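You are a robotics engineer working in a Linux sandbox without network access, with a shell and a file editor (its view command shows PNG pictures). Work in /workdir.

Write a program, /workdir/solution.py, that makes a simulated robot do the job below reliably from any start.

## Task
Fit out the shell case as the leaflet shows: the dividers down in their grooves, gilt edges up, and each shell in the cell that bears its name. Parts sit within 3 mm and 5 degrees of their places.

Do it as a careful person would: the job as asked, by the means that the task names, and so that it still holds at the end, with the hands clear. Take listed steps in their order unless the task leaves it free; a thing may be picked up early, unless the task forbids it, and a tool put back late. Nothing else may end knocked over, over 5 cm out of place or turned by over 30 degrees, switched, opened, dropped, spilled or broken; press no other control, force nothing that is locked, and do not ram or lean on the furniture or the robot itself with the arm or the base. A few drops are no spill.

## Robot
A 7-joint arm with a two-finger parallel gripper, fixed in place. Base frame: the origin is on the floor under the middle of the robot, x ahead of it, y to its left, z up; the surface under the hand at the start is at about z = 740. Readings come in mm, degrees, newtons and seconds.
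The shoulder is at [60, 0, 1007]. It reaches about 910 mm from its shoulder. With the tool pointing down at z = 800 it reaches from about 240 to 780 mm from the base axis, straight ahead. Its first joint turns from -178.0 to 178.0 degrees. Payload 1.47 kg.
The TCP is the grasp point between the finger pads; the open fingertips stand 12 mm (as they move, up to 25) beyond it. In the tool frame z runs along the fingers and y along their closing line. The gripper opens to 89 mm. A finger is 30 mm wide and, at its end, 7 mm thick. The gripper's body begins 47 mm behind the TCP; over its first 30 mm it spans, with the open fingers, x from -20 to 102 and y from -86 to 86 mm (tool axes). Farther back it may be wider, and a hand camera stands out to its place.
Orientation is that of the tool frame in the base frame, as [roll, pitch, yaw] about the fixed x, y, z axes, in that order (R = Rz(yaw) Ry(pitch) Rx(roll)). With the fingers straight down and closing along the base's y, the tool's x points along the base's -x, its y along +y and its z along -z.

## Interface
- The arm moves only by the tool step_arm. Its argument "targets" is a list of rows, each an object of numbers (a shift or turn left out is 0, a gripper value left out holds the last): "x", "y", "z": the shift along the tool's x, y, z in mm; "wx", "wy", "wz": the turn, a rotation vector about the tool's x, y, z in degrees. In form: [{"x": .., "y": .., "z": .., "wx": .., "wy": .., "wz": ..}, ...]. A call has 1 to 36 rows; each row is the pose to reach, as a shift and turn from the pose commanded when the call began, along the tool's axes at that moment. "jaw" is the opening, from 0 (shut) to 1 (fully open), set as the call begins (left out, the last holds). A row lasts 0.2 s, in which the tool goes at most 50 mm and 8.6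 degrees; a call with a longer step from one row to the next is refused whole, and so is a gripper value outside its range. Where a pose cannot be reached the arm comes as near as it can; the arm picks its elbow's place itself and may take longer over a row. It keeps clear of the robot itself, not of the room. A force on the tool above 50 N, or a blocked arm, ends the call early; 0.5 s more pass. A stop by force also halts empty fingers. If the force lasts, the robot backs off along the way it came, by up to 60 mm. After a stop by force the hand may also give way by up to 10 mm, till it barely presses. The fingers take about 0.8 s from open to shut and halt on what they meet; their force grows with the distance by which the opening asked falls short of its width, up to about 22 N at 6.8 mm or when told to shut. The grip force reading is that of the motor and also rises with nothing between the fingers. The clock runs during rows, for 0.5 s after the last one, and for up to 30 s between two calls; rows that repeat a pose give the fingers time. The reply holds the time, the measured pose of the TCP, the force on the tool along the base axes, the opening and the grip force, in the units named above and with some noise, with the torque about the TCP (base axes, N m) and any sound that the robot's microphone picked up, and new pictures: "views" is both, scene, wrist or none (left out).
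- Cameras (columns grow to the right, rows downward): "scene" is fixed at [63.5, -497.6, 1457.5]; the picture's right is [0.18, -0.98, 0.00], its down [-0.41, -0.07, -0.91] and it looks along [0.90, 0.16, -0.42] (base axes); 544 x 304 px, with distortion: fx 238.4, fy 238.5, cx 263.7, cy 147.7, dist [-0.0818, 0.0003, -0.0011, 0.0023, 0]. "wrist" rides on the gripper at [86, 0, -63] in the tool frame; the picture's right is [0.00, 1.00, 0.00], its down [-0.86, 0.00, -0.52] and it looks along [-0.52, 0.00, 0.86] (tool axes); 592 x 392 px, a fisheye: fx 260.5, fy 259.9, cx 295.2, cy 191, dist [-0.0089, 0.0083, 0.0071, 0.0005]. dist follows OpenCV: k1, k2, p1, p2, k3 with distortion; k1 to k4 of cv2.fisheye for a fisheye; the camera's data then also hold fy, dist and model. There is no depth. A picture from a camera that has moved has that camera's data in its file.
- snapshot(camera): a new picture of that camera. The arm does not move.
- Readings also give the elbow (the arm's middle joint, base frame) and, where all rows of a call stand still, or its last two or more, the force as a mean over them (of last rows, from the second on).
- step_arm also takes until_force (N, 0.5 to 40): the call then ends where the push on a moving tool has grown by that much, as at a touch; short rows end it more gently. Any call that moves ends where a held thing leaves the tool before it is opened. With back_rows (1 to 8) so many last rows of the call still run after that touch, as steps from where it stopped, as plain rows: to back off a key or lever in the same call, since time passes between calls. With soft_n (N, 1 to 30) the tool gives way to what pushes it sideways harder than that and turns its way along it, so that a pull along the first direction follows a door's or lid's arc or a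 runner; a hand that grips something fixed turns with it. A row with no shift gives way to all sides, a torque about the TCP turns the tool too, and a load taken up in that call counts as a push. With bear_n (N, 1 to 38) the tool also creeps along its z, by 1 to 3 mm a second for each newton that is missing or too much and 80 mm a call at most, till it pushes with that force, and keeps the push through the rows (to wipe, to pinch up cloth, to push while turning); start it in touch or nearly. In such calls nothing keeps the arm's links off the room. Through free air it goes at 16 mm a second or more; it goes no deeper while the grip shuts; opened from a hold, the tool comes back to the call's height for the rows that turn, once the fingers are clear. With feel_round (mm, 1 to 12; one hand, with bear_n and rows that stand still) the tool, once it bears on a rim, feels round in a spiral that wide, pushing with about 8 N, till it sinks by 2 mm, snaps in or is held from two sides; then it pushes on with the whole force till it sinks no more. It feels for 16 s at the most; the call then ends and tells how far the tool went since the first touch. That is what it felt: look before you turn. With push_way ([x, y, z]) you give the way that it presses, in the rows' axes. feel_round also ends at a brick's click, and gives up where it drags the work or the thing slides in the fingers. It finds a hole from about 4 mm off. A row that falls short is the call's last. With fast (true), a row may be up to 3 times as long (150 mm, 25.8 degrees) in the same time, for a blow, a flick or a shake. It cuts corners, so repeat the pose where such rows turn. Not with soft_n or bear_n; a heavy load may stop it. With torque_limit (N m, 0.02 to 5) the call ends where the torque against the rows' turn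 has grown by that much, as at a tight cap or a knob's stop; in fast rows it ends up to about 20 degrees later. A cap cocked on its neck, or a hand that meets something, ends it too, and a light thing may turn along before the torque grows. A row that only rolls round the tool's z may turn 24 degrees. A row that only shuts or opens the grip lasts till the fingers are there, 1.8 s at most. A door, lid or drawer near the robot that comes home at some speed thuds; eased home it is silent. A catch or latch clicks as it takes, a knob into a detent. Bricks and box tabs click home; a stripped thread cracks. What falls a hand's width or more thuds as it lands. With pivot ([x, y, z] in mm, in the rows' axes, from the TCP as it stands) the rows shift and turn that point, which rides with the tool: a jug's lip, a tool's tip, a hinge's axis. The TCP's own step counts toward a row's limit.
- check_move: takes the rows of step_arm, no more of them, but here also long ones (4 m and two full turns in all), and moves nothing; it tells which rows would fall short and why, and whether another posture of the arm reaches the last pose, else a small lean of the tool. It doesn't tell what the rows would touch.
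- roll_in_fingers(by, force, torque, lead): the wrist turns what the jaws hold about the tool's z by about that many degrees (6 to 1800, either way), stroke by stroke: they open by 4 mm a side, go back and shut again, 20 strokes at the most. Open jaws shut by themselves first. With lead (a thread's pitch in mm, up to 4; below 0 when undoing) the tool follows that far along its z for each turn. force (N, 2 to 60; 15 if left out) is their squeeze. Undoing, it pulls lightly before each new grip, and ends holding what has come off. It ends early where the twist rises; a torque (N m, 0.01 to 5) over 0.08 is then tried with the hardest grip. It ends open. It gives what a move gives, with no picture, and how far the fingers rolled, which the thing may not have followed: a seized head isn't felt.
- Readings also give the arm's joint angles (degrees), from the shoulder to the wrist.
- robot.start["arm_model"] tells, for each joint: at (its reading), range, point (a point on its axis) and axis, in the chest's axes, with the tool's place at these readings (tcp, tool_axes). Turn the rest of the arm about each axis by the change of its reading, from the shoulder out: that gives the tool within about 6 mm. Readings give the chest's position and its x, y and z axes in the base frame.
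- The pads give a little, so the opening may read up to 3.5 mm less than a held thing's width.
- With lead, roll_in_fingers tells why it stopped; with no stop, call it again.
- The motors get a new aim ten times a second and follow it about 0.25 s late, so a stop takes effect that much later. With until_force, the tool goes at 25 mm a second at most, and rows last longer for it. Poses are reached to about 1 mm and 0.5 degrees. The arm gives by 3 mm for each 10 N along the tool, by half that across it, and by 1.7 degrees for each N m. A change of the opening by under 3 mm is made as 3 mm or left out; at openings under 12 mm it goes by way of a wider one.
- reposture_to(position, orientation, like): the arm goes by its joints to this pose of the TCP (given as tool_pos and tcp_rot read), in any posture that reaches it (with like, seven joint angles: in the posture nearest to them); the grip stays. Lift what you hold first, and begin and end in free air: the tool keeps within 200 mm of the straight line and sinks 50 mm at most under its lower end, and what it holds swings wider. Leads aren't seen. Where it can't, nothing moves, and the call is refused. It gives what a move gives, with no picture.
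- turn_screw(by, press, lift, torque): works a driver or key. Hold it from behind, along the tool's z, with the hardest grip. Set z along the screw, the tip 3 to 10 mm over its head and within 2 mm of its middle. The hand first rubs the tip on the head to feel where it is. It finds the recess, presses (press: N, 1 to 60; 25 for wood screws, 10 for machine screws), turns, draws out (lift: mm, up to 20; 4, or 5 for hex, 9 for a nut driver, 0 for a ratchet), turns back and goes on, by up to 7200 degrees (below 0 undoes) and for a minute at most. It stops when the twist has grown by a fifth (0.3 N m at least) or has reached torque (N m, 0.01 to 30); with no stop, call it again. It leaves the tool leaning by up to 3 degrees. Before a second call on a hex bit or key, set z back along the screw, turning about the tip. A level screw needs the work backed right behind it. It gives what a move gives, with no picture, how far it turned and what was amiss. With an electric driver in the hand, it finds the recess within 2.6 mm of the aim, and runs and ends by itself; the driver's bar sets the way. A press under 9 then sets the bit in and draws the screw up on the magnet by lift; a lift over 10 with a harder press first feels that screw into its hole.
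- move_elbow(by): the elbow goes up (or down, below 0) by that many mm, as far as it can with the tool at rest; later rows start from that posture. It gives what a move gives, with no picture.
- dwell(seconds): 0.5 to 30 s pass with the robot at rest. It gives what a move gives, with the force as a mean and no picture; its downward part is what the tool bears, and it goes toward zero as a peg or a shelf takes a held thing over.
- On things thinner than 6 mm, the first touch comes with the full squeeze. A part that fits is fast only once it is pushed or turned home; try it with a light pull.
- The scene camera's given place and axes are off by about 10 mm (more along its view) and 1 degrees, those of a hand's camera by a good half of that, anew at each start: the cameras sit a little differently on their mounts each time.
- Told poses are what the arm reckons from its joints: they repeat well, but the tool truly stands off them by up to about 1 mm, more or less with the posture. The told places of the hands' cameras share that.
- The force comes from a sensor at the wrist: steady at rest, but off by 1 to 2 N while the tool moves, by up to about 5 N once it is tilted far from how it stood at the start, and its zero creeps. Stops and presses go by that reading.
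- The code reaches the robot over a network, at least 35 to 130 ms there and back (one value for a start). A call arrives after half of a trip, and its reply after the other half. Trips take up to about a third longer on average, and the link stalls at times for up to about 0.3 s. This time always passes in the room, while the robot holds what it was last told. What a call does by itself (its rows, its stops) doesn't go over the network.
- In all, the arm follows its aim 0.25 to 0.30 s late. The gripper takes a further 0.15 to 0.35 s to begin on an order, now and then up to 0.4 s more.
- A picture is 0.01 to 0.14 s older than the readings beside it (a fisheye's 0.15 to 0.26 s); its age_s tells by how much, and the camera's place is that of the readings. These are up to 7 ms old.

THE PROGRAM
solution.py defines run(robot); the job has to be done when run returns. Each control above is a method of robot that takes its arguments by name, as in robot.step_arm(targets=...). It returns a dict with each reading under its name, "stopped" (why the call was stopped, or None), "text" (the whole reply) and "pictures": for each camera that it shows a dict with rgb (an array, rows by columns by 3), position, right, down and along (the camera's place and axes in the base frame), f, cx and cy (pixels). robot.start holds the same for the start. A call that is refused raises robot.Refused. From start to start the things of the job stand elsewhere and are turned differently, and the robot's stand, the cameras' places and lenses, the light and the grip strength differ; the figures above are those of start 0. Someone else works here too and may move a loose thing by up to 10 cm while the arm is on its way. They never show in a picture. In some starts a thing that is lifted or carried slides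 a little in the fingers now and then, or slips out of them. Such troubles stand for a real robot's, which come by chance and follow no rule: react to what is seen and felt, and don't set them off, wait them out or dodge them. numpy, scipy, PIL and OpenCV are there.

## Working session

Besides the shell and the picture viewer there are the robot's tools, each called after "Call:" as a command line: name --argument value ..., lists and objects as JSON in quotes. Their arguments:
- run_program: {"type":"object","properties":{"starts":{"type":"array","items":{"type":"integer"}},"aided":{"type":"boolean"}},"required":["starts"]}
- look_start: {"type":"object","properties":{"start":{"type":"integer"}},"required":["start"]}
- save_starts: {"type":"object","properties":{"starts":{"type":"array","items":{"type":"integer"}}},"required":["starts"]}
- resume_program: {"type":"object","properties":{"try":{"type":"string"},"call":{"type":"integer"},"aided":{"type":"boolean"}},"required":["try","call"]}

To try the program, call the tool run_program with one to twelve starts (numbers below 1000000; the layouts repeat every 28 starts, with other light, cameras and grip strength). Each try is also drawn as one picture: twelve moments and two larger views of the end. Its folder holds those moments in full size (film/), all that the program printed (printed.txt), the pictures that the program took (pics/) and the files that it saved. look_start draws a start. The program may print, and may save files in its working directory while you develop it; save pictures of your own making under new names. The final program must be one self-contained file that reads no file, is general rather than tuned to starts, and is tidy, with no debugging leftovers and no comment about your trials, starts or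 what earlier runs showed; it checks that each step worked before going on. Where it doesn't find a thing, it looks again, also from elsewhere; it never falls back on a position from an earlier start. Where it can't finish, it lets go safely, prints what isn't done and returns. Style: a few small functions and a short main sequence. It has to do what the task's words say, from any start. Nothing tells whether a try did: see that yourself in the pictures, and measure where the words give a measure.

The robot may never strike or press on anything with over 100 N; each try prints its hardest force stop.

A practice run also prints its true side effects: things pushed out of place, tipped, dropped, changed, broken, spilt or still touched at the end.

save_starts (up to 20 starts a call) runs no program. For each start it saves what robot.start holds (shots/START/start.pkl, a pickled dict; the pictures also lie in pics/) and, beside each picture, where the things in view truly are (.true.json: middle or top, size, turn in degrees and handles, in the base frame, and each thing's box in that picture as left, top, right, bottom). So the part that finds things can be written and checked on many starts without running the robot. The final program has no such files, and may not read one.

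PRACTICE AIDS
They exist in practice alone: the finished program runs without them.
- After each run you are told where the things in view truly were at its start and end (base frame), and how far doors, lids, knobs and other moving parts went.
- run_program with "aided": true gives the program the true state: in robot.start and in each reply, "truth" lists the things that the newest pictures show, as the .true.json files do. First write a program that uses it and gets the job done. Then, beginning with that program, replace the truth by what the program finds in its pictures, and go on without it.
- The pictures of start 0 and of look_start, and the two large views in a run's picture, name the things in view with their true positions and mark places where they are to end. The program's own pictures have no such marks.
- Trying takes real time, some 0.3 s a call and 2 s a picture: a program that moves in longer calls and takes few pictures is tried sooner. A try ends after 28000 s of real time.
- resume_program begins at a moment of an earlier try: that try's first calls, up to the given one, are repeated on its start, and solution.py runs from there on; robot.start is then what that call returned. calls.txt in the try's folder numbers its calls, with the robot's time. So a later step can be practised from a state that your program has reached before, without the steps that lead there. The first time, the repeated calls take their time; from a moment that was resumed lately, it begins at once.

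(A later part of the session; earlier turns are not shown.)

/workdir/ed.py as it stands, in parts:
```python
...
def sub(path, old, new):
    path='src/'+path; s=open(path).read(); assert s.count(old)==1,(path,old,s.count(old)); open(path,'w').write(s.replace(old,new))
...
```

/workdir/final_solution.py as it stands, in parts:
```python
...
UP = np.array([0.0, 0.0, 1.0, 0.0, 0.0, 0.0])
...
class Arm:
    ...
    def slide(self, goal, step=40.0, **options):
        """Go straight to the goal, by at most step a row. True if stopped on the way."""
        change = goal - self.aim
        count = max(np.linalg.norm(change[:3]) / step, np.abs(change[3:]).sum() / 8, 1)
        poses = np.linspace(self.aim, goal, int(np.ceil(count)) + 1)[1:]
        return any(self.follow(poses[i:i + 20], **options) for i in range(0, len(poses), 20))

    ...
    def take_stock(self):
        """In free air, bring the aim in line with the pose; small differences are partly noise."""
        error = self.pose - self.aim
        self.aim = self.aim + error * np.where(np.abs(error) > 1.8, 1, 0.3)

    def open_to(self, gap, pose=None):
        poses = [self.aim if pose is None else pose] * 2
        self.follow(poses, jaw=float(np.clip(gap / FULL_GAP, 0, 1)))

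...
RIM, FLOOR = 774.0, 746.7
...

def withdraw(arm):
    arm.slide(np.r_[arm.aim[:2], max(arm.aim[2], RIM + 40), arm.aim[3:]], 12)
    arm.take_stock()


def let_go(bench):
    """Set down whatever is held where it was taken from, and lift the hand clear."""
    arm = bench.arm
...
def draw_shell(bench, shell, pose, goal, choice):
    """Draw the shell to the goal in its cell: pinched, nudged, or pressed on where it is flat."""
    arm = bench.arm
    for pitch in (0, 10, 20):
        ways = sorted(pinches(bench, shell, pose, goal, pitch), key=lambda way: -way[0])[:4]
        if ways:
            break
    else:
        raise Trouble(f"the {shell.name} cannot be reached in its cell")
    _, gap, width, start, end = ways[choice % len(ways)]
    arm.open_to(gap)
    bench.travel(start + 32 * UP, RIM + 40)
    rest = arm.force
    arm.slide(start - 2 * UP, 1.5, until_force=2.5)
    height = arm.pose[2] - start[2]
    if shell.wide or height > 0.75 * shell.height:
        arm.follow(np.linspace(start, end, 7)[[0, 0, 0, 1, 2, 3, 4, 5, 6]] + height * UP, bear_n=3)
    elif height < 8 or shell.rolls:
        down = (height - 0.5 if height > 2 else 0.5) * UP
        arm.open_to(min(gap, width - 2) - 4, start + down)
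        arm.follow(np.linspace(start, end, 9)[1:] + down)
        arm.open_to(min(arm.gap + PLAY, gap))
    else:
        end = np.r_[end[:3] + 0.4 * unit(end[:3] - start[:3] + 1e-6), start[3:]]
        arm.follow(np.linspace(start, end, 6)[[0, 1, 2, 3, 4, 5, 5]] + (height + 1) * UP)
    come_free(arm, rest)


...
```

```bash
cd /workdir && cat ed.py && python - <<'E'
from ed import *
sub('c_case.py','''def withdraw(arm):
    arm.slide(np.r_[arm.aim[:2], max(arm.aim[2], RIM + 40), arm.aim[3:]], 12)
    arm.take_stock()
''','''def withdraw(arm):
    """Lift the hand over the case's rim; a finger that slips off something ends a call early."""
    for _ in range(3):
        if not arm.slide(np.r_[arm.aim[:2], max(arm.aim[2], RIM + 40), arm.aim[3:]], 12):
            break
    arm.take_stock()
''')
sub('f_shellmove.py','''+ height * UP, bear_n=3)
''','''+ height * UP, bear_n=3)
        if arm.gap < gap - 2:
            arm.open_to(arm.gap - 2)
''')
E
python final.py final_solution.py; awk 'length>100{print FILENAME": "FNR": "length}' src/[a-h]_*.py src/x_main.py | head -0; cat src/b_fit.py src/d_stray.py
```

```text
import re
def sub(path, old, new):
    path='src/'+path; s=open(path).read(); assert s.count(old)==1,(path,old,s.count(old)); open(path,'w').write(s.replace(old,new))
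def fn(path, name, new):
    path='src/'+path; s=open(path).read(); i=s.index(f'def {name}('); m=re.search(r'\n\n\n(?=\S)',s[i:]); j=i+m.start()+1 if m else len(s)
    open(path,'w').write(s[:i]+new.lstrip('\n')+s[j:] if new else s[:i]+s[j+2:])
unused variable everywhere points
unused variable sees points
undefined set()
2143 lines; over 100: 47 max 112
longest functions [(34, 'fit'), (33, 'lift_out'), (29, 'fit_divider'), (28, 'settle'), (28, 'draw_shell'), (27, 'turn_over'), (27, 'cover_grips'), (26, 'view_shell')]


# ---------------------------------------------------------------- finding things by colour

def tint(rgb):
    """Red over green, blue over green and brightness, all as logarithms."""
    red, green, blue = np.moveaxis(np.log(rgb + 12), -1, 0)
    return np.stack([red - green, blue - green, (red + green + blue) / 3], axis=-1)


def paint(usual, spread):
    """A function that tells how like this tint a colour is, from 0 to 1."""
    return lambda rgb: np.exp(-0.5 * np.sum(((tint(rgb) - usual) / spread) ** 2, axis=-1))


CLOTH = paint((-0.38, 0.00, 4.8), (0.12, 0.08, 1.0))
FELT = paint((-0.37, 0.29, 4.8), (0.16, 0.11, 1.0))
ROSEWOOD = paint((0.42, -0.15, 4.2), (0.22, 0.12, 0.7))
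PAPER = paint((-0.03, -0.02, 5.3), (0.10, 0.08, 0.5))


def gold(rgb):
    return np.clip((np.minimum(rgb[..., 0], rgb[..., 1]) - rgb[..., 2] - 38) / 44, 0, 1)


def patch(half_x, half_y, x=0.0, y=0.0, step=2.0):
    return grid(pose_of(x, y, 0), half_x, half_y, step).reshape(-1, 3)


def border(half_x, half_y):
    return np.concatenate([patch(half_x, 0, y=side * half_y) for side in (-1, 1)]
                          + [patch(0, half_y, x=side * half_x) for side in (-1, 1)])


def everywhere(points):
    return True


def search(view, pattern, area, half, step, turns, allowed=everywhere, telling=everywhere):
    """Where in the area a pattern of (paint, weight, spots) shows best; gives score and pose.

    Allowed tells where its middle may lie, and telling which points of the view count.
    """
    margin = int(max(np.linalg.norm(spots, axis=1).max() for *_, spots in pattern) / step) + 1
    points = grid(area, half[0] + margin * step, half[1] + margin * step, step)
    colours, seen = view.colours(points), view.sees(points) & telling(points)
    maps = {like: np.float32(like(colours) * seen) for like in {part[0] for part in pattern}}
    middles = points[margin:-margin, margin:-margin]
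    wanted = allowed(middles)
    found = []
    for turn in turns:
        kernels = {like: np.zeros((2 * margin + 1,) * 2, np.float32) for like in maps}
        for like, weight, spots in pattern:
            cells = np.rint(to_world(pose_of(0, 0, 0, turn), spots) / step).astype(int) + margin
            np.add.at(kernels[like], (cells[:, 1], cells[:, 0]), weight / len(spots))
        scores = wanted * sum(cv2.matchTemplate(maps[p], kernels[p], cv2.TM_CCORR) for p in maps)
        best = np.unravel_index(scores.argmax(), scores.shape)
        found.append((scores[best], pose_of(*middles[best], area[3] + turn)))
    return best_of(found)


def best_of(scored):
    return max(scored, key=lambda item: item[0])


# ---------------------------------------------------------------- measuring things by their edges

def edge(start, end, across, channel, spacing=4.0):
    """Rows of [point, direction, across, channel]; the colour channel rises across the edge."""
    start, end = np.array(start, float), np.array(end, float)
    points = np.linspace(start, end, max(int(np.linalg.norm(end - start) / spacing) + 1, 3))
    return np.array([[point, unit(end - start), across, channel] for point in points])


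def trace(view, pose, edges, reach):
    """Look within reach (pixels) of each edge point; gives edges, pixels found and normals."""
    points = to_world(pose, edges[:, 0])
    pixels = view.project(points)
    along, across = (view.project(points + edges[:, i] @ axes(pose).T) - pixels for i in (1, 2))
    normals = unit(along)[:, ::-1] * [1, -1]
    normals *= np.sign(np.sum(normals * across, axis=1, keepdims=True))
    steps = np.arange(-reach - 3, reach + 3.1, 0.5)
    lines = pixels[:, None] + normals[:, None] * steps[:, None]
    profiles = np.einsum("nkc,nc->nk", sample(view.rgb, lines), edges[:, 3])
    rise = ndimage.gaussian_filter1d(profiles, 1.8, order=1)[:, 5:-5]
    peak = rise[:, 1:-1].argmax(axis=1) + 1
    before, top, after = (rise[np.arange(len(peak)), peak + i] for i in (-1, 0, 1))
    found = view.sees(points) & (top > 1.2) & (top >= np.maximum(before, after))
    shift = steps[peak + 5] + 0.25 * (before - after) / np.minimum(before - 2 * top + after, -1e-6)
    return edges[found], (pixels + normals * shift[:, None])[found], normals[found]


def fit(views, model, pose, freedom, reaches=(14, 6, 3), loose_mount=False):
    """Fit the model's edges to the views; gives the share that fits, and the pose.

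    Freedom is how far each value of the pose may be off, along the pose's own axes. Blur may shift
    all gilt edges alike. The share is the smaller of those for edges that face along x and along y.
    """
    scale = np.r_[freedom, np.array([6, 6, 8, 1, 1, 1]) * loose_mount]
    mount, change = views[0].mount, np.zeros(13)

    def placed(change):
        for view in views:
            view.remount(compose(mount, (change[:12] * scale)[6:]))
        return compose(pose, (change[:12] * scale)[:6])

    def misses(change):
        place = placed(change)
        return np.concatenate([
            np.sum((view.project(to_world(place, found[:, 0])) - pixels) * normals, axis=1)
            + 0.3 * change[12] * np.trunc(found[:, 3, 2])
            for view, (found, pixels, normals) in zip(views, traces)])

    def count(edges):
        return np.bincount(np.abs(edges[:, 2, :2]).argmax(axis=1), minlength=2)

    place = pose
    for reach in reaches:
        edges = [model(to_local(place, view.position)) for view in views]
        traces = [trace(view, place, rows, reach) for view, rows in zip(views, edges)]
        change = optimize.least_squares(lambda c: np.r_[misses(c) * 6 / reach, c], change,
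                                        loss="soft_l1" if reach > 4 else "cauchy", xtol=1e-4).x
        place = placed(change)
    in_view = sum(count(e[view.sees(to_world(place, e[:, 0]))]) for view, e in zip(views, edges))
    fitting = count(np.concatenate([found for found, *_ in traces])[np.abs(misses(change)) < 1])
    return (fitting / np.maximum(in_view, 3)).min(), place


# ---------------------------------------------------------------- a divider that has slipped out

WOOD = paint((0.14, -0.29, 4.8), (0.12, 0.14, 1.0))
NOTCHES = {"long": (40.5, 1), "short": (34.5, -1)}


def rack_boxes(middle):
    """The rack's plate and its two rails."""
    return [box(middle, 83, 95, 6)] + [box(moved(middle, x), 8, 95, 15) for x in (-75, 75)]


def hidden_by(view, boxes):
    """Which pixels show these boxes."""
    mask = np.zeros(view.rgb.shape[:2], np.uint8)
    for (pose, half), part in itertools.product(boxes, np.linspace(-1, 1, 7)):
        for pixel in view.project(grid(pose + part * half[2] * UP, *half[:2], 3)).reshape(-1, 2):
            cv2.circle(mask, np.int32(pixel + 0.5), 4, 1, -1)
    return mask > 0


class Overlay:
    """Several views laid over each other, with the pale wood and gilt that are not accounted for.

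    Each image holds where these show, and what speaks for a wooden face and for a gilt one.
    """

    def __init__(self, views, rack, dividers):
        self.views, self.rack, self.images = views, rack, []
        for view in views:
            clear = ~hidden_by(view, dividers) & (view.rgb.max(axis=-1) > 35)
            gilt, bare = gold(view.rgb) * clear, clear & ~hidden_by(view, rack)
            body = np.maximum(np.minimum(1.5 * WOOD(view.rgb), 1) * bare, gilt)
            wooden = (body - 0.5) * bare
            self.images.append(np.float32(np.dstack([body, wooden, wooden + 3 * gilt - 0.5 * clear])))

    def colours(self, points):
        return np.mean([sample(image[..., 0], view.project(points))
                        for view, image in zip(self.views, self.images)], axis=0)

    def sees(self, points):
        return True

    def settle(self, kind, pose):
        """The pose of a divider's middle, near this one, that explains most; with its score."""
        x, across = np.meshgrid(np.linspace(-1, 1, 99) * HALF_LENGTH[kind], np.linspace(-0.9, 0.9, 7))
        crossing, half = NOTCHES[kind]
        notched = np.where((np.abs(np.abs(x) - crossing) < 3.5) & (half * across > 0.1), -2, 1)
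        faces = []
        for side in (-1, 1):
            faces += [(np.dstack([x, 3 * side + 0 * x, 14 * across]), [0, 28 * side, 0], 1, notched),
                      (np.dstack([x, 3 * across, 14 * side + 0 * x]), [0, 0, 6 * side], 1 + (side > 0), 1)]

        def placed(change):
            return compose(pose, change * [3, 1, 1, 0.5, 0.5, 5])

        def loss(change):
            place, score = placed(change), 0
            frame = axes(place)
            for view, image in zip(self.views, self.images):
                sight = unit((view.position - place[:3]) @ frame * [0, 1, 1])
                for points, normal, channel, weight in (face for face in faces if sight @ face[1] > 0):
                    pixels = view.project(points @ frame.T + place[:3])
                    score += sight @ normal * np.mean(weight * sample(image, pixels)[..., channel])
            line = place[:3] + x[0, :, None] * frame[:, 0]
            ground = TABLE + np.max([2 * part[1][2] * over(part, line) for part in self.rack], axis=0)
            return 0.3 * np.max(ground + 2 - line[:, 2], initial=0) - score / len(self.views)

        best = optimize.minimize(loss, np.zeros(6), options={"maxiter": 20}, jac=lambda change: [
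            loss(change + step / 2) - loss(change - step / 2) for step in np.eye(6)])
        return -best.fun, placed(best.x)


def ring_views(bench, place):
    views = [bench.look_down(place, 270)]
    for way in azimuth(place) + np.arange(-150, 151, 60):
        spot = moved(pose_of(*place[:2], 0, way), 140)
        views.append(bench.look_down(spot, 240, (5, 15, 25, 33), [way, azimuth(place)]))
    return views


def locate_divider(bench, kind):
    """The pose of the middle of the divider that left the hand, however it lies."""
    bench.arm.open_to(FULL_GAP)
    pattern = divider_pattern(kind, np.float32, 24)
    for place in (bench.left_at, bench.rack_middle, bench.case):
        overlay = Overlay(ring_views(bench, place), rack_boxes(bench.rack_middle), bench.standing)
        score, rough = best_of(search(overlay, pattern, pose_of(*place[:2], z), (170, 170), 3,
                                      range(0, 180, 2)) for z in range(745, 800, 10))
        if score > 0.2:
            score, body = best_of(overlay.settle(kind, rough + pose_of(0, 0, 0, 0, 0, roll))
                                  for roll in range(-150, 180, 60))
            dbg('  stray', round(score, 2), body); TRUE_DIV(bench, kind, body)
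            if score > 0.3:
                return body
    raise Trouble(f"the {kind} divider is not to be seen")


def cross_grips(bench, body):
    """Ways to grip the divider across from above, however it is rolled: cost, gap, tool pose."""
    plate, *rails = rack_boxes(bench.rack_middle)
    width, height = (np.abs(heading(body[5] + turn)) @ [6, 28] for turn in (0, 90))
    for along, pitch, room in itertools.product(range(-105, 106, 15), (0, 15, 30), (24, 16, 8)):
        spot = to_world(body, [along, 0, 0])
        around = walls(bench.case, False) + bench.standing + rails + [plate] * (not over(plate, spot))
        gaps = width + room, width, 6 if spot[2] < RIM else width
        for level in [max(spot[2] - 7, TABLE)] + [RIM + 2] * int(spot[2] < RIM < spot[2] + height / 2 - 6):
            tips = pose_of(*spot[:2], level + 15 * heading(pitch)[1], aligned(body, azimuth(spot))[3], pitch)
            tool = unwound(compose(tips, tip_length(gaps[0]) * UP))
            free = min(clearance(tool, gap, around) for gap in gaps)
            if free > 0.5 and all(bench.allows(tool + up * UP, gaps[0]) for up in (0, 60)):
                yield abs(along) + pitch - 3 * room - 15 * min(free, 4), gaps[0], tool
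                break


def shove_divider(bench, kind, body):
    """Push the divider out of a narrow place along its length, with the shut fingers."""
    arm, line = bench.arm, aligned(body, azimuth(body))
    around = walls(bench.case, False) + bench.standing + rack_boxes(bench.rack_middle)
    sides = sorted((1, -1), key=lambda side: (not any(cross_grips(bench, moved(line, -55 * side))),
                                              abs(distance(moved(line, -55 * side), SHOULDER) - 480)))
    for side, aside, level, pitch in itertools.product(
            sides, (0, 4, -4, 8, -8, 12, -12), (1.5, 7.5, 16.5), (0, 20, 40)):
        end = to_world(line, [side * (HALF_LENGTH[kind] + 25), 0, 0])
        low = max(end[2] - 7, TABLE + level)
        tips = pose_of(*end[:2], low + 15 * heading(pitch)[1], line[3], pitch)
        start = unwound(compose(moved(tips, left=aside), tip_length(0) * UP))
        path = [moved(start, -side * way) for way in range(0, 81, 20)]
        if low < end[2] + 3 and all(clearance(pose, 0, around) > 1 and bench.allows(pose + up * UP, 0)
                                    for pose in path for up in (0, 50)):
            arm.open_to(0)
            bench.travel(start + 45 * UP, CRUISE)
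            if arm.feel_down(start, 0) < 6:
                arm.slide(moved(arm.aim, -80 * side), 5, until_force=6)
                dbg('  shoved', side, aside, pitch, low, arm.pose - start, arm.force)
                arm.slide(moved(arm.aim, 3 * side))
                bench.left_at = moved(line, -55 * side)
                return withdraw(arm)
            withdraw(arm)
    raise Trouble(f"there is no way to take hold of the {kind} divider")


def pinch_pose(bench, body, spare):
    """For a divider that lies flat and raised: its hinge, and a grip on it that leans halfway over.

    One finger is then under the gilt edge. None if there is no such grip.
    """
    side = np.sign(body[5])
    around = walls(bench.case, False) + bench.standing + rack_boxes(bench.rack_middle)
    hinge = moved(np.r_[body[:4], 0, 48 * side], 0, 14 * side, -1)
    for pitch, turn in itertools.product((0, 15), (0, 180)):
        tool = unwound(compose(hinge, compose(pose_of(0, 0, 2, turn, pitch), tip_length(52) * UP)))
        way = [compose(tool, up * UP) for up in (0, 15, 45)]
        if all(bench.allows(pose, 52, spare) and clearance(pose, 52, around) > 2 + spare for pose in way):
            return hinge, tool
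    return None


def resting_poses(bench, kind):
    """Poses on top of the case in which a divider is well supported and askew to all grooves."""
    props = walls(bench.case, False) + bench.standing
    yaws = [bench.case[3] + turn for turn in range(0, 360, 15) if turn % 90]
    yaws.sort(key=lambda yaw: abs(wrap(yaw - azimuth(bench.case))))
    for yaw, place in itertools.product(yaws[:10], np.random.permutation(patch(96, 84, step=12))):
        rest = pose_of(*to_world(bench.case, place), yaw)
        points = grid(rest, HALF_LENGTH[kind] - 12, 24, 3)
        borne = np.any([over(prop, points) for prop in props], axis=0)
        if borne[:, :22].any(axis=1).all() and borne[:, -22:].any(axis=1).all():
            yield rest


def lay_on_case(bench, kind, body, roll):
    """Lay the held divider, whose middle has this pose, across the case with this roll."""
    arm, grip = bench.arm, relative(body, bench.arm.aim)
    for spare, rest in itertools.product((3, 0.5), resting_poses(bench, kind)):
        goal = rest + pose_of(0, 0, np.abs(heading(roll)) @ [14, 3], 0, 0, roll)
        tool = unwound(compose(goal, grip))
        if all(bench.allows(tool + up * UP) for up in (0, 50)) and (
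                abs(roll) < 80 or pinch_pose(bench, goal, spare)):
            break
    else:
        raise Trouble(f"there is no place to lay the {kind} divider")
    arm.go(arm.aim + 15 * UP, 5)
    bench.travel(tool + 25 * UP, RIM + 70)
    arm.feel_down(tool, 10, 4)
    dbg('  put down', round(arm.pose[2] - tool[2], 1), arm.gap, arm.force)
    if roll == 0:
        take_deeper(arm, tool + UP)
    bench.left_at, bench.stood = goal, rest + 28 * UP
    arm.open_to(arm.gap + 10)
    arm.go(arm.aim + 35 * UP, 10)


def raise_divider(bench, kind, hinge, tool):
    """Tip the flat divider up into the closing fingers, and stand it across the case."""
    arm = bench.arm
    arm.open_to(52)
    bench.travel(compose(tool, 45 * UP), RIM + 100)
    arm.go(tool, 3, until_force=5)
    arm.open_to(16)
    arm.go(tool + 8 * UP, 2)
    close_on(bench, 0, f"the {kind} divider")
    dbg('  pinched', arm.gap, arm.force)
    lay_on_case(bench, kind, aligned(compose(hinge, 14 * UP), tool[3]), 0)


def carry_divider(bench, kind, body, gap, tool):
    """Grip the divider across and lay it on the case, flat or on edge as the fingers turn it.

    One that they turn gilt edge down is let go at a slant, so that it falls flat.
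    """
    arm = bench.arm
    arm.open_to(gap)
    bench.travel(tool + 40 * UP, CRUISE)
    height = arm.feel_down(tool, 0)
    dbg('  across', round(height, 1), round(gap), arm.force)
    if height > 12:
        raise Trouble(f"the fingers came down on something by the {kind} divider")
    arm.slide(arm.aim + 0.7 * (height > 1) * UP)
    close_on(bench, 0, f"the {kind} divider")
    dbg('  got', arm.gap, arm.force)
    body = aligned(body, tool[3])
    roll = 90 * np.sign(body[5]) if arm.gap > 15 else 0
    lay_on_case(bench, kind, np.r_[body[:5], roll], roll or 30 * (abs(body[5]) > 90))


def regain_divider(bench, kind):
    """Get the divider that left the hand to stand upright again; gives the pose of its gilt edge."""
    for _ in range(6):
        bench.arm.open_to(FULL_GAP)
        divider = measure_divider(bench.look_down(bench.stood, 240), kind, bench.stood)
        if divider is not None:
            return divider
        body = locate_divider(bench, kind)
        flat = abs(abs(body[5]) - 90) < 25 and abs(body[4]) < 1 and abs(body[2] - RIM - 2) < 3
        pinch = flat and pinch_pose(bench, np.r_[body[:2], RIM + 3, body[3:]], -2)
        ways = sorted(cross_grips(bench, body), key=lambda way: way[0] + np.random.uniform(0, 30))
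        if pinch:
            raise_divider(bench, kind, *pinch)
        elif ways:
            carry_divider(bench, kind, body, *ways[0][1:])
        else:
            shove_divider(bench, kind, body)
    raise Trouble(f"the {kind} divider cannot be stood up again")


def fit_divider(bench, index):
    """Set a divider into its groove, until it is seen and felt to be down in it."""
    kind, groove = GROOVES[index]
    arm = bench.arm
    for _ in range(4):
        arm.open_to(FULL_GAP)
        view, seat = find_case(bench), compose(bench.case, groove)
        line = to_world(seat, patch(HALF_LENGTH[kind] - 10, 1))[None]
        if gold(view.colours(line)[view.sees(line)]).mean() > 0.5 and pressed_home(bench, kind, groove):
            bench.stood = None
            return
        if bench.stood is None:
            divider, others = pick_divider(bench, kind, groove, len(GROOVES) - index)
            others += [(name, compose(bench.case, pose)) for name, pose in GROOVES[:index]]
            bench.standing = [box(pose, HALF_LENGTH[name], 3, RIM - TABLE) for name, pose in others]
        else:
            divider = regain_divider(bench, kind)
        grip = plan_divider(bench, kind, divider, groove)
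        if grip is None:
            raise Trouble(f"the {kind} divider is out of reach")
        grip_divider(bench, kind, divider, grip, gripping_pose(bench, divider, grip))
        bench.stood = divider
        arm.go(arm.aim + 15 * UP, 5)
        arm.go(arm.aim + 43 * UP, 15)
        DROP(bench, kind, groove, grip)
        seat_divider(bench, kind, groove, grip)
        bench.left_at = arm.pose
        arm.open_to(14)
        withdraw(arm)
    raise Trouble(f"the {kind} divider is not down in its groove")
```

```bash
cd /workdir && cat src/e_shellsee.py src/g_fallen.py
```

```text
# ---------------------------------------------------------------- the shells

def arc(half_x, half_y, angles, x=0.0, y=0.0):
    return heading(np.array(angles)).T * [half_x, half_y] + [x, y]


def mirrored(*half):
    return np.r_[half, np.array(half[::-1]) * [1, -1]]


def fivefold(*points):
    return np.concatenate([np.array(points) @ [heading(a), heading(a + 90)] for a in range(0, 360, 72)])


class Shell:
    """A kind of shell, in the frame in which the leaflet shows it.

    Level is the height of its outline. Where the outline fits in several turns, the light marks
    (or dark ones, with a contrast of -1) tell them apart.
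    """

    def __init__(self, name, cell, colour, height, level, outline, turns=1, marks=(), contrast=1):
        self.name, self.cell, self.height, self.level = name, CELL * cell, height, level
        self.turns, self.marks, self.contrast = turns, np.array(marks), contrast
        self.colour = np.float32(colour)
        ring = np.r_[outline, outline[:1]]
        along = np.r_[0, np.cumsum(np.linalg.norm(np.diff(ring, axis=0), axis=1))]
        steps = np.linspace(0, along[-1], 80, endpoint=False)
        self.outline = np.c_[tuple(np.interp(steps, along, ring[:, i]) for i in (0, 1)) + (0 * steps,)]
        self.inward = unit(np.cross(UP[:3], np.gradient(self.outline, axis=0)))
        self.inward *= -np.sign(np.sum(self.inward * self.outline))
        length, width = np.ptp(self.outline[:, :2], axis=0)
        self.slender, self.wide = length > 1.3 * width, width > 48
        self.facet = -5.7 * (name == "whelk")
        self.holds = np.array((0, 180) if self.slender else (90, 270)) + self.facet
        self.waist = -13 if name == "turret" else -99
        self.rolls = name in ("whelk", "turret", "olive")
        self.point = -1 if name == "whelk" else 1
        self.paint = paint(tint(self.colour), (0.12 + 0.2 * (name == "starfish"), 0.13, 0.6))

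    def upset(self):
        """The shell as it may show after a fall: its rim on top, in the colours of either side."""
        other = copy.copy(self)
        belly = paint(tint(np.float32(BELLIES.get(self.name, self.colour))), (0.1, 0.08, 0.5))
        other.paint = lambda rgb: np.maximum(self.paint(rgb), belly(rgb))
        other.level, other.turns = self.height, 1
        return other

    def pattern(self, like):
        body = np.concatenate([self.outline * size for size in (0.3, 0.55, 0.7, 0.85)])
        return [(like, 1, body), (like, -0.7, self.outline - 4 * self.inward)]

    def against(self, ground):
        """A function that tells the shell (1) from this ground (0), in light or shadow."""
        way = unit(self.colour - (self.colour @ unit(ground)) * unit(ground))
        full = min(0.7 * unit(self.colour) @ way, 0.28)
        return lambda rgb: np.clip(rgb @ way / (np.linalg.norm(rgb, axis=-1) + 20) / full, 0, 1)


Sighting = collections.namedtuple("Sighting", "score share size pose")
BELLIES = {"scallop": (232, 199, 203), "cockle": (205, 203, 175), "cowrie": (135, 119, 106)}
ROUND = range(0, 360, 10)
SHELLS = [
    Shell("scallop", (-1, 1), (220, 148, 160), 15, 2, mirrored(
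        (24.3, 14.7), (18, 15), (15.3, 13), (2, 27.3), (-6, 26.8), (-13.7, 23.3), (-20.2, 16.3),
        (-23.7, 8), (-24.5, 1))[:, ::-1]),
    Shell("whelk", (0, 1), (205, 142, 80), 27, 13, mirrored(
        (-29.3, 0.7), (-12, 6.7), (3.5, 14), (12.5, 15), (16, 11), (20, 10), (29.3, 0.5))),
    Shell("cockle", (1, 1), (165, 149, 111), 19, 3, arc(21.9, 23.9, ROUND), 360, np.concatenate(
        [arc(21.8 * f, 23.9 * f, np.arange(2.2, 360, 12), y=10.7 * (1 - f))
         for f in np.arange(0.35, 0.83, 0.05)])),
    Shell("cowrie", (-1, 0), (88, 58, 44), 20, 8, mirrored(
        (-23.7, 3), (-21, 8.5), (-15.3, 12.7), (-7, 15.3), (2, 15), (13.3, 12), (19.3, 8), (23.8, 2)),
        2, [(-19.3, 5.3), (8.5, 9), (8.4, 0), (-15.2, 6.7), (13.8, 7.1), (-1.9, 6.5), (-7.9, -1.9)]),
    Shell("starfish", (0, 0), (155, 42, 32), 14, 2.5, fivefold((27.5, 0), (21.3, 4), (10.2, 7.4), (10.4, 19)),
          5, [(-13.9, 11.6), (14.1, 0.4), (4.5, -8.1), (-12.4, 5.8), (8.2, -1.9), (-0.7, 8.1), (8.8, -16.4)]),
    Shell("moon snail", (1, 0), (160, 176, 190), 21, 6, arc(19.9, 19.9, ROUND), 360, np.r_[
        arc(15.2, 15.2, range(85, 167, 4)), arc(10.1, 10.1, range(230, 358, 8), x=1.9)], -1),
    Shell("turret", (-1, -1), (210, 203, 128), 18, 9, mirrored(
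        (-31.5, 1), (-30.3, 3.3), (-26.5, 5.3), (-23.5, 9.3), (-20.5, 10.3), (18, 3.5), (31.5, 0.7))),
    Shell("urchin", (0, -1), (135, 172, 128), 22, 8, arc(20.9, 20.9, ROUND), 360, np.r_[
        fivefold(*np.concatenate([arc(r, r, (3, 21)) for r in (11, 15)])),
        [(14.9, 11.1), (-0.7, -18.9), (18.4, -3.7), (1.6, 7.7), (-5.1, -17.2), (11.7, -6.9),
         (-14.4, -7.2), (7, 11.6)]]),
    Shell("olive", (1, -1), (122, 100, 165), 20, 10, mirrored(
        (-25.8, 1), (-24.3, 3.7), (-16.7, 8), (-3.5, 10.5), (8, 11), (15.7, 9), (18.5, 5), (25.8, 0.5))),
]


def ground_colour(view, pose):
    around = view.colours(grid(pose, 36, 36, 3)).reshape(-1, 3)
    return np.average(around, axis=0, weights=CLOTH(around) + FELT(around) + 1e-9)


def settle(view, shell, solid, pose, telling):
    """Lay the outline on the edge of the solid patch; gives the share that fits, size and pose."""
    soft = cv2.GaussianBlur(solid(view.colours(grid(pose, 44, 44, 0.5))), (0, 0), 2.6)
    outline = shell.outline[telling(to_world(pose, shell.outline - 2 * shell.inward))]

    def misses(change):
        places = to_world(pose_of(*change[:2], 0, change[2]), outline * (1 + change[3] / 25))
        return np.r_[ndimage.map_coordinates(soft, (places[:, 1::-1].T + 44) * 2, order=1) - 0.6,
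                     change / 50]

    best = optimize.least_squares(misses, np.zeros(4), loss="cauchy", f_scale=0.12)
    share = np.sum(np.abs(best.fun[:-4]) < 0.17) / max(len(outline), 50)
    return share, 1 + best.x[3] / 25, moved(pose, *best.x[:2], turn=best.x[2])


def turn_by_marks(view, shell, pose):
    """Of the turns that the outline allows, the one in which the shell's marks show best."""
    dome = grid(np.zeros(6), 32, 32, 0.25)
    bulge = 1 - np.sum((dome[..., :2] / shell.outline[:, :2].max(axis=0)) ** 2, axis=-1)
    dome[..., 2] = (shell.height - shell.level) * np.sqrt(np.maximum(bulge, 0))
    shade = np.log(view.colours(to_world(pose, dome))[..., 1] + 12)
    detail = cv2.GaussianBlur(shade, (0, 0), 1.5) - cv2.GaussianBlur(shade, (0, 0), 8)
    turns = np.arange(0, 360, 360 / shell.turns)
    marks = np.stack([shell.marks @ [heading(turn), heading(turn + 90)] for turn in turns])
    scores = [shell.contrast * sample(detail, (marks + shift[:2] + 32) * 4).mean(axis=1)
              for shift in patch(0.3, 0.3, step=0.3)]
    return moved(pose, turn=turns[np.max(scores, axis=0).argmax()])


def measure_shell(view, shell, near, case):
    """How well the shell's colour and outline show near there, its apparent size and its pose.

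    Both near and the pose are at the height of what the shell lies on.
    """
    def telling(points):
        return against_ground(view, case, points)

    score, pose = search(view, shell.pattern(shell.paint), near + shell.level * UP, (16, 16), 2,
                         range(0, 360, 15), telling=telling)
    solid = shell.against(ground_colour(view, pose))
    rims = [(solid, side, shell.outline + 1.5 * side * shell.inward) for side in (1, -1)]
    pose = search(view, shell.pattern(solid) + rims, pose, (10, 10), 0.5, range(0, 360, 4),
                  telling=telling)[1]
    share, size, pose = settle(view, shell, solid, pose, telling)
    if shell.turns > 1:
        pose = turn_by_marks(view, shell, pose)
    return Sighting(score, share, size, pose - shell.level * UP)


def spot_shell(view, shell, case, shunned):
    """Where the shell's colour shows best, on the cloth or in the case, away from shunned places."""
    def best_in(area, half, inside, extra):
        def allowed(points):
            apart = [np.hypot(*np.moveaxis(points - pose[:3], -1, 0)[:2]) > 18 for pose in shunned]
            return np.all([in_case(case, points) == inside, *apart], axis=0)

        return search(view, shell.pattern(shell.paint) + extra, area - 20 * UP, half, 3,
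                      range(0, 360 // shell.turns, 20), allowed,
                      lambda points: against_ground(view, case, points))

    outside, spot = best_in(*WHOLE_TABLE, False, [(CLOTH, 0.5, border(38, 38))])
    return best_of([(outside - 0.45, spot), best_in(case, INSIDE, True, [])])


def speckles(view, shell, pose):
    """The fine pattern on the back of a shell that is round like a barrel."""
    back = grid(np.zeros(6), 20, 8, 0.4)
    bulge = np.sqrt(np.maximum(shell.level ** 2 - back[..., 1] ** 2, 0))
    back[..., 2] = shell.level + bulge * (1 - (back[..., 0] / 32) ** 2)
    shade = np.log(view.colours(to_world(pose, back))[..., 1] + 12)
    detail = cv2.GaussianBlur(shade, (0, 0), 1) - cv2.GaussianBlur(shade, (0, 0), 2.5)
    detail -= detail.mean(axis=1, keepdims=True)
    return np.tanh(detail / np.abs(detail).mean())


def roughness(view, pose):
    """How much the shade varies along a short strip about this pose."""
    shade = np.log(view.colours(grid(pose, 5, 1.25, 0.25))[..., 1] + 12).mean(axis=0)
    steps = np.arange(len(shade))
    return np.std(shade - np.polyval(np.polyfit(steps, shade, 2), steps))


def silhouette(bench, view, shell, near):
    """The points that the shell covers as seen from above, however it lies; none if it is absent."""
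    points = grid(near + 12 * UP, 70, 70, 1)
    colours, telling = view.colours(points), against_ground(view, bench.case, points)
    like = shell.paint(colours)
    solid = shell.against(ground_colour(view, near))(colours) > 0.6
    solid &= telling & (CLOTH(colours) + FELT(colours) < 0.3)
    solid &= (np.abs(to_local(bench.rack_middle, points)[..., :2]) > RACK).any(axis=-1)
    for other, pose in bench.shells.items():
        if other.name != shell.name:
            foreign = (distance(points.T, pose).T < 38) & (other.paint(colours) > like)
            solid, like = solid & ~foreign, like * ~foreign
    heart = ndimage.gaussian_filter(like * telling, 4) * (distance(points.T, near).T < 22)
    if heart.max() < 0.3:
        return np.zeros((0, 3))
    away = ndimage.distance_transform_edt(heart < heart.max())
    core = (ndimage.distance_transform_edt(solid) > 4.5) & (away < 24) | (away < 3)
    likely = (solid & (PAPER(colours) < 0.1) | (like > 0.3)) & (away < 36)
    labels = np.select([core, likely, away < 48], [cv2.GC_FGD, cv2.GC_PR_FGD, cv2.GC_PR_BGD])
    shades = np.clip((tint(colours) - [0, 0, 4.2]) * [90, 90, 40] + 128, 0, 255)
    labels = cv2.grabCut(np.uint8(shades), np.uint8(labels), None, None, None, 2,
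                         cv2.GC_INIT_WITH_MASK)[0]
    parts = ndimage.label(ndimage.binary_opening(labels % 2, np.ones((3, 3))))[0]
    return points[parts == parts[away == 0].max()]


def lengthwise(cover, height):
    """The pose midway between the ends of these points, heading toward either."""
    middle = cover.mean(axis=0)
    axis = pose_of(*middle[:2], height, bearing(np.linalg.svd(cover - middle, False)[2][0]))
    along = to_local(axis, cover)[:, 0]
    return moved(axis, (along.min() + along.max()) / 2)


# ---------------------------------------------------------------- shells that have slipped out

def cover_grips(bench, shell, cover, top):
    """Ways to grip what covers these points up to this height: cost, gap, least gap, tool pose.

    The deeper the upright fingers get and the more room they have, the less it costs.
    """
    middle, obstacles = cover.mean(axis=0), surroundings(bench, shell)
    floor = FLOOR if in_case(bench.case, middle) else TABLE
    levels = ((floor + 1, 0), (TABLE + 16.5, 3), (RIM - 6.5, 6), (RIM + 2.5, 10))
    for turn, ahead in itertools.product(range(-90, 90, 10), (0, -7, 7)):
        frame = moved(pose_of(*middle[:2], 0, aligned(bench.case, azimuth(middle))[3] + turn), ahead)
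        spots = to_local(frame, cover)
        spots = spots[np.abs(spots[:, 0]) < 15.5]
        right, left = (spots[side > side.max() - 1.5] for side in (-spots[:, 1], spots[:, 1]))
        width = left[:, 1].max() - right[:, 1].min()
        askew = max(left[:, 0].min() - right[:, 0].max(), right[:, 0].min() - left[:, 0].max(), 0)
        fair = 30 * askew / max(width, 1) + 0.1 * width + 0.3 * abs(ahead)
        for level, high in (item for item in levels if item[0] < top - 3):
            for room, aside, tight in ((12, 0, 0), (7, 0, 1), (7, 2, 2), (7, -2, 2), (3, 0, 3),
                                       (3, 2, 5), (3, -2, 5), (0, 0, 6), (-3, 0, 9)):
                tool = moved(frame, 0, left[:, 1].max() - width / 2 + aside, level + tip_length(width))
                gaps = list(itertools.takewhile(lambda gap: clearance(tool, gap, obstacles) > 0.5,
                                                np.arange(min(width + room, FULL_GAP), 0, -6)))
                if gaps and gaps[-1] < max(width - 14, 6):
                    tool = reachable_turn(bench, tool, gaps[0])
                    if tool is not None:
                        yield fair + high + tight, gaps[0], gaps[-1], tool
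                    break


def reachable_turn(bench, tool, gap):
    """The tool pose, or its twin with the fingers swapped, if the arm can come down on it."""
    twins = sorted(map(unwound, (tool, compose(tool, pose_of(0, 0, 0, 180)))),
                   key=lambda twin: abs(twin[3] - azimuth(twin)))
    return next((twin for twin in twins
                 if bench.allows(twin, gap) and bench.allows(twin + 50 * UP, gap)), None)


def lift_out(bench, shell, gap, least, tool, cramped=False):
    """Grip the shell from this tool pose, and lay it on a bare place of the table.

    Where they are cramped, the fingers go into the cell before they open that far.
    """
    arm = bench.arm
    goals = (reachable_turn(bench, pose_of(*spot[:2], TABLE + tip_length(gap), tool[3]), gap)
             for spot in free_spots(bench, shell, tool))
    goal = next((goal for goal in goals if goal is not None), None)
    if goal is None:
        raise Trouble(f"there is no bare place for the {shell.name}")
    arm.open_to(gap - 8 * cramped)
    bench.travel(np.r_[tool[:2], RIM + 30 + tip_length(gap), tool[3:]], CRUISE)
    if cramped:
        arm.slide(tool, 1.5, until_force=3)
        dbg('  entered', round(arm.pose[2] - tool[2], 1))
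        arm.open_to(gap, arm.aim + 1.5 * UP)
        dbg('  opened', arm.gap, arm.reply['grip_force'], arm.force)
    for last in (False, True):
        if arm.slide(tool, 1.5, until_force=4):
            arm.slide(arm.aim + 0.7 * UP)
        bench.taken_at = arm.aim
        arm.open_to(least)
        dbg('  snatch', shell.name, 'tips', round(tool[2] - tip_length(gap) - FLOOR), 'short', round(arm.pose[2] - tool[2], 1), 'gap', round(gap), 'least', round(least), 'got', arm.gap, arm.holding, arm.force)
        if last or not arm.holding or arm.pose[2] < tool[2] + 6:
            break
        arm.open_to(min(arm.gap + 6, gap))
    if not arm.holding:
        arm.open_to(min(arm.gap + 4, gap))
        withdraw(arm)
        return
    bench.in_hand, hanging = shell, arm.pose[2] - FLOOR
    arm.go(arm.aim + 12 * UP, 3, until_force=5 + float(np.clip(arm.force[2], 0, 20)))
    arm.go(arm.aim + 33 * UP, 8)
    bench.travel(np.r_[goal[:2], TABLE + hanging + 15, goal[3:]], arm.aim[2])
    set_down(bench, goal, pose_of(*goal[:2], TABLE))


def rake(bench, shell, cover):
    """Push the shell toward the middle of its cell, with the back of a finger that starts at a wall."""
    arm, spots = bench.arm, to_local(bench.case, cover)[:, :2]
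    middle, half = cell_middle(bench.case, cover.mean(axis=0)), CELL / 2 - 3
    off = (spots.min(axis=0) + spots.max(axis=0)) / 2 - middle
    depth = RIM - FLOOR - min(shell.height - 12, 8)
    lean = np.degrees(np.arcsin((depth + 3) / FULL_GAP))
    for axis in np.argsort(-np.abs(off)):
        out = np.eye(2)[axis] * np.sign(off[axis])
        spot = np.where(out, out * (half - 1.2), np.clip(off, 17 - half, half - 17)) + middle
        finger = compose(bench.case, pose_of(*spot, -depth, bearing(out) - 90, 0, lean))
        start = compose(finger, pose_of(0, FULL_GAP / 2, tip_length(FULL_GAP)))
        start = reachable_turn(bench, start, FULL_GAP)
        if start is None or abs(off[axis]) < 1.5:
            continue
        bench.travel(start + 32 * UP, CRUISE)
        arm.slide(start, 1.5, until_force=6)
        height = arm.pose[2] - start[2]
        room = half[axis] - abs(off[axis]) - np.ptp(spots[:, axis]) / 2
        way = min(abs(off[axis]), 20) + (0.5 if height > 1 else max(room - 8, 0))
        dbg('  rake', shell.name, axis, off, 'room', round(room, 1), 'h', round(height, 1), 'way', round(way, 1))
        path = np.linspace(arm.aim, arm.aim - pose_of(*way * heading(finger[3] + 90), 0), 12)
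        arm.follow(path, **{"bear_n": 4} if height > 1 else {"until_force": 3})
        withdraw(arm)
        off[axis] = 0


def ease_out(bench, shell, lie, pose, tries):
    """Take one step toward getting a wide shell that lies flat out of its cell.

    The fingers fit round it only along the cell's diagonal, so it is first drawn to suit that.
    """
    middle = compose(bench.case, pose_of(*cell_middle(bench.case, pose[:3]), FLOOR - RIM))
    grips = [grip for grip in (Grip(shell, turn, 0) for turn in range(0, 360, 18)) if grip.width < 50]
    ways = [(compose(moved(middle, turn=turn), inverse(grip.middle)), turn)
            for turn in (55, -55) for grip in grips]
    goal, turn = min(ways, key=lambda way: abs(wrap(way[0][3] - pose[3])))
    tool = reachable_turn(bench, moved(middle, up=tip_length(51), turn=turn), 51)
    dbg('  ease', relative(goal, pose)[:2], round(wrap(goal[3] - pose[3])), tries)
    if tool is None:
        raise Trouble(f"the {shell.name} cannot be reached in its cell")
    if tries % 3 == 2:
        lift_out(bench, shell, 52, 5, tool, cramped=True)
    elif lie == "back" and distance(pose, goal) > 5.5:
        rake(bench, shell, to_world(pose, shell.outline))
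    else:
        draw_shell(bench, shell, pose, goal, tries // 3)


def fish_out(bench, shell, lie, cover, tries):
    """Take one step toward getting the shell away from the case: grip it, or rake it free."""
    inside = in_case(bench.case, cover.mean(axis=0))
    top = np.inf if inside and lie == "askew" and tries % 4 == 0 else FLOOR + shell.height
    ways = sorted(cover_grips(bench, shell, cover, top), key=lambda way: way[0])
    if inside and (tries % 2 or not ways):
        rake(bench, shell, cover)
    elif ways:
        lift_out(bench, shell, *ways[tries // 4 % len(ways)][1:])
    else:
        raise Trouble(f"there is no way to take hold of the {shell.name}")


def hinged(axis, pitch, gap, back=0.0):
    """The tool pose that leans by the pitch and has its pads, near their tips, on the axis."""
    return compose(axis + pose_of(0, 0, 0, 0, pitch), pose_of(-back, 0, tip_length(gap) - 7))


def fits(bench, shell, tools, gap):
    """Whether the hand can take these poses on the table, and rise from them."""
    obstacles = surroundings(bench, shell)
    return all(bench.allows(tool, gap) and bench.allows(tool + 60 * UP, gap)
               and clearance(tool, gap, obstacles) > 0.5 for tool in tools)


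def rim_grip(bench, shell, pose):
    """For a shell on its back: the grip by its rim that leans back, and the tool pose; or None.

    The shell is to stand on the edge behind the fingers, which had best be a broad one.
    """
    def broad(grip):
        spots = to_local(grip.middle, shell.outline)
        return np.ptp(spots[spots[:, 0] < spots[:, 0].min() + 1, 1])

    grips = [Grip(shell, turn, 0) for turn in range(0, 360, 360 if shell.name == "starfish" else 18)]
    grips = [grip for grip in grips if not grip.skew and grip.square]
    for grip in np.random.permutation(grips):
        axis = unwound(compose(pose + (shell.height - 2) * UP, grip.middle))
        tool = hinged(axis, -33, grip.width)
        if broad(grip) > 0.7 * max(map(broad, grips)) and fits(bench, shell, [tool], grip.span + 14):
            return grip, tool
    return None


def wall_stand(bench, shell, grip):
    """Where the held shell can stand on edge, its back to the case's wall: the axis of the grip."""
    height = TABLE - to_local(grip.middle, shell.outline)[:, 0].min()
    stands = []
    for turn, along in itertools.product(range(0, 360, 90), (0, 35, -35, 65, -65)):
        facing = np.r_[bench.case[:2], height, bench.case[3] + turn, 0, 0]
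        stands.append(unwound(moved(facing, -OUTSIDE[turn % 180 // 90] - shell.height + 2, along)))
    for axis in sorted(stands, key=lambda axis: distance(axis, bench.shells[shell])):
        tools = [hinged(axis, pitch, grip.width, 8) for pitch in (-15, 20, 55)]
        tools += [hinged(moved(axis, -50), pitch, grip.width) for pitch in (-15, 55)]
        if fits(bench, shell, tools, grip.width + 8) and all(
                distance(moved(axis, -back), pose) > 55 for back in (0, 50)
                for other, pose in bench.shells.items()
                if other is not shell and not in_case(bench.case, pose[:3])):
            return axis
    raise Trouble(f"there is no room to turn the {shell.name} over")


def turn_over(bench, shell, grip, tool):
    """Turn the shell over in two quarter turns; between them it stands on edge against the case."""
    arm = bench.arm
    find_case(bench)
    axis, back = wall_stand(bench, shell, grip), max(24 - shell.height, 0)
    arm.open_to(grip.span + 14)
    bench.travel(tool + 40 * UP, CRUISE)
    if arm.feel_down(tool, 0) > 4:
        raise Trouble(f"the fingers came down on something by the {shell.name}")
    close_on(bench, grip.width - 9, f"the {shell.name}")
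    bench.in_hand, width = shell, arm.gap
    stand = hinged(axis, 55, width)
    bench.travel(moved(stand, -8, up=15), CRUISE)
    arm.feel_down(moved(stand, -8), 4, 2.5)
    dbg('  stand', arm.pose - moved(stand, -8), arm.gap)
    stand[2] = arm.pose[2] + 1
    arm.go(moved(stand, -8))
    arm.slide(moved(stand, 2), 1, until_force=2)
    dbg('  wall', relative(stand * [1, 1, 1, 1, 0, 0], arm.pose)[:3], arm.force)
    axis = axis + np.r_[(arm.pose - hinged(axis, 55, width))[:3], 0, 0, 0] - 0.7 * UP
    bench.leave(np.r_[axis[:2], TABLE, axis[3:]])
    arm.open_to(width + 3, hinged(axis, 55, width))
    PEEK(arm, shell, 'opened')
    arm.follow([hinged(axis, pitch, width, back * (55 - pitch) / 70) for pitch in np.linspace(55, -15, 11)[1:]])
    PEEK(arm, shell, 'swung')
    close_on(bench, grip.width - 9, f"the {shell.name}")
    bench.in_hand = shell
    axis = moved(axis, -50)
    arm.go(moved(arm.aim, -8, up=8))
    arm.go(hinged(axis + 15 * UP, 55, width, back))
    PEEK(arm, shell, 'turned')
    set_down(bench, hinged(axis - 8 * UP, 55, width, back), np.r_[moved(axis, -8)[:2], TABLE, axis[3:]])


def find_rack(bench):
    """Look down on the empty rack and measure it, wherever it stands now."""
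    pattern = [(WOOD, 0.6, border(80, 92)), (CLOTH, 0.4, border(88, 99))]
    for reach, step in ((130, 4), (14, 1)):
        near = np.r_[bench.rack_middle[:2], TABLE + 6, bench.rack_middle[3:]]
        score, rack = search(bench.look_down(near, 230 + reach / 2), pattern, near, (reach, reach),
                             step, step * np.arange(-6, 7))
        dbg('  rack', round(score, 2), relative(near, rack))
        bench.rack_middle = rack if score > 0.3 else near


def end_grip(shell, pose, side, lean):
    """The tool pose that takes a slender shell by its ends, with the thick one on this side.

    With a lean, the fingers lean back, and the one at the point reaches deeper.
    """
    length = np.ptp(shell.outline[:, 0])
    frame = moved(pose, up=13 * heading(lean)[1], turn=90 * side * shell.point)
    frame = compose(frame, pose_of(0, side * length / 2, 0, 0, -lean, 0.65 * side * lean))
    return unwound(compose(frame, pose_of(-2 if lean else 5, -side * length / 2, tip_length(length))))


def roll_plans(bench, shell, pose):
    """Ways to get hold of the shell's ends: a first grip and where it lays the shell, the tool pose.

    A point that lies on the table cannot be gripped, so it is first laid over the rack's edge.
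    """
    gap, rack = np.ptp(shell.outline[:, 0]) + 14, bench.rack_middle
    around = surroundings(bench, shell)[:-1] + rack_boxes(rack)[1:]
    grips = [grip for grip in spare_grips(bench, shell, pose) if grip.skew < 9] * shell.rolls
    for side, grip, along, end in itertools.product((1, -1), grips, (0, -20, 20, -40, 40), (1, -1)):
        place = moved(rack, along, end * (113 - gap / 2), turn=90 * end * shell.point)
        start = end_grip(shell, place, side, 7)
        if all(clearance(tool, width, around) > 1 and bench.allows(tool + up * UP, width)
               for tool, width in ((start, gap), (grip.on(place), grip.width + 8)) for up in (0, 50)):
            yield grip, place, start
    for side in (1, -1):
        if fits(bench, shell, [end_grip(shell, pose, side, 0)], gap):
            yield None, pose, end_grip(shell, pose, side, 0)


def roll_over(bench, shell, pose):
    """Roll a slender shell by a fifth of a turn, held by its ends. False if it cannot be taken."""
    arm, length = bench.arm, np.ptp(shell.outline[:, 0])
    find_rack(bench)
    grip, place, start = next(roll_plans(bench, shell, pose), [None] * 3)
    ends = (pose_of(*spot[:2], TABLE + 25, azimuth(spot) + turn, 63)
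            for spot in free_spots(bench, shell, pose) for turn in (90, -90, 65, -65, 115, -115))
    end = next((end for end in ends if fits(bench, shell, [end], length + 14)), None)
    dbg('  ledge', grip and relative(bench.rack_middle, place), end, start)
    if start is None or end is None:
        return False
    if grip:
        take_shell(bench, shell, pose, grip)
        bench.travel(grip.on(place) + 42 * UP, CRUISE)
        set_down(bench, grip.on(place), place)
        PEEK(arm, shell, 'ledge')
    grasp(bench, shell, start, length + 14, length)
    arm.go(start + 45 * UP, 10)
    bench.travel(end + 25 * UP, CRUISE)
    PEEK(arm, shell, 'over')
    set_down(bench, end, pose_of(*moved(end, 8)[:2], TABLE))
    return True


def right_shell(bench, shell, lie, pose):
    """Take one step toward having a fallen shell lie the right way up. False if there is none."""
    if lie != "back":
        return shell.slender and roll_over(bench, shell, pose)
    way = rim_grip(bench, shell, pose)
    if way:
        turn_over(bench, shell, *way)
    return bool(way) or restage(bench, shell, pose, rim_grip)
```

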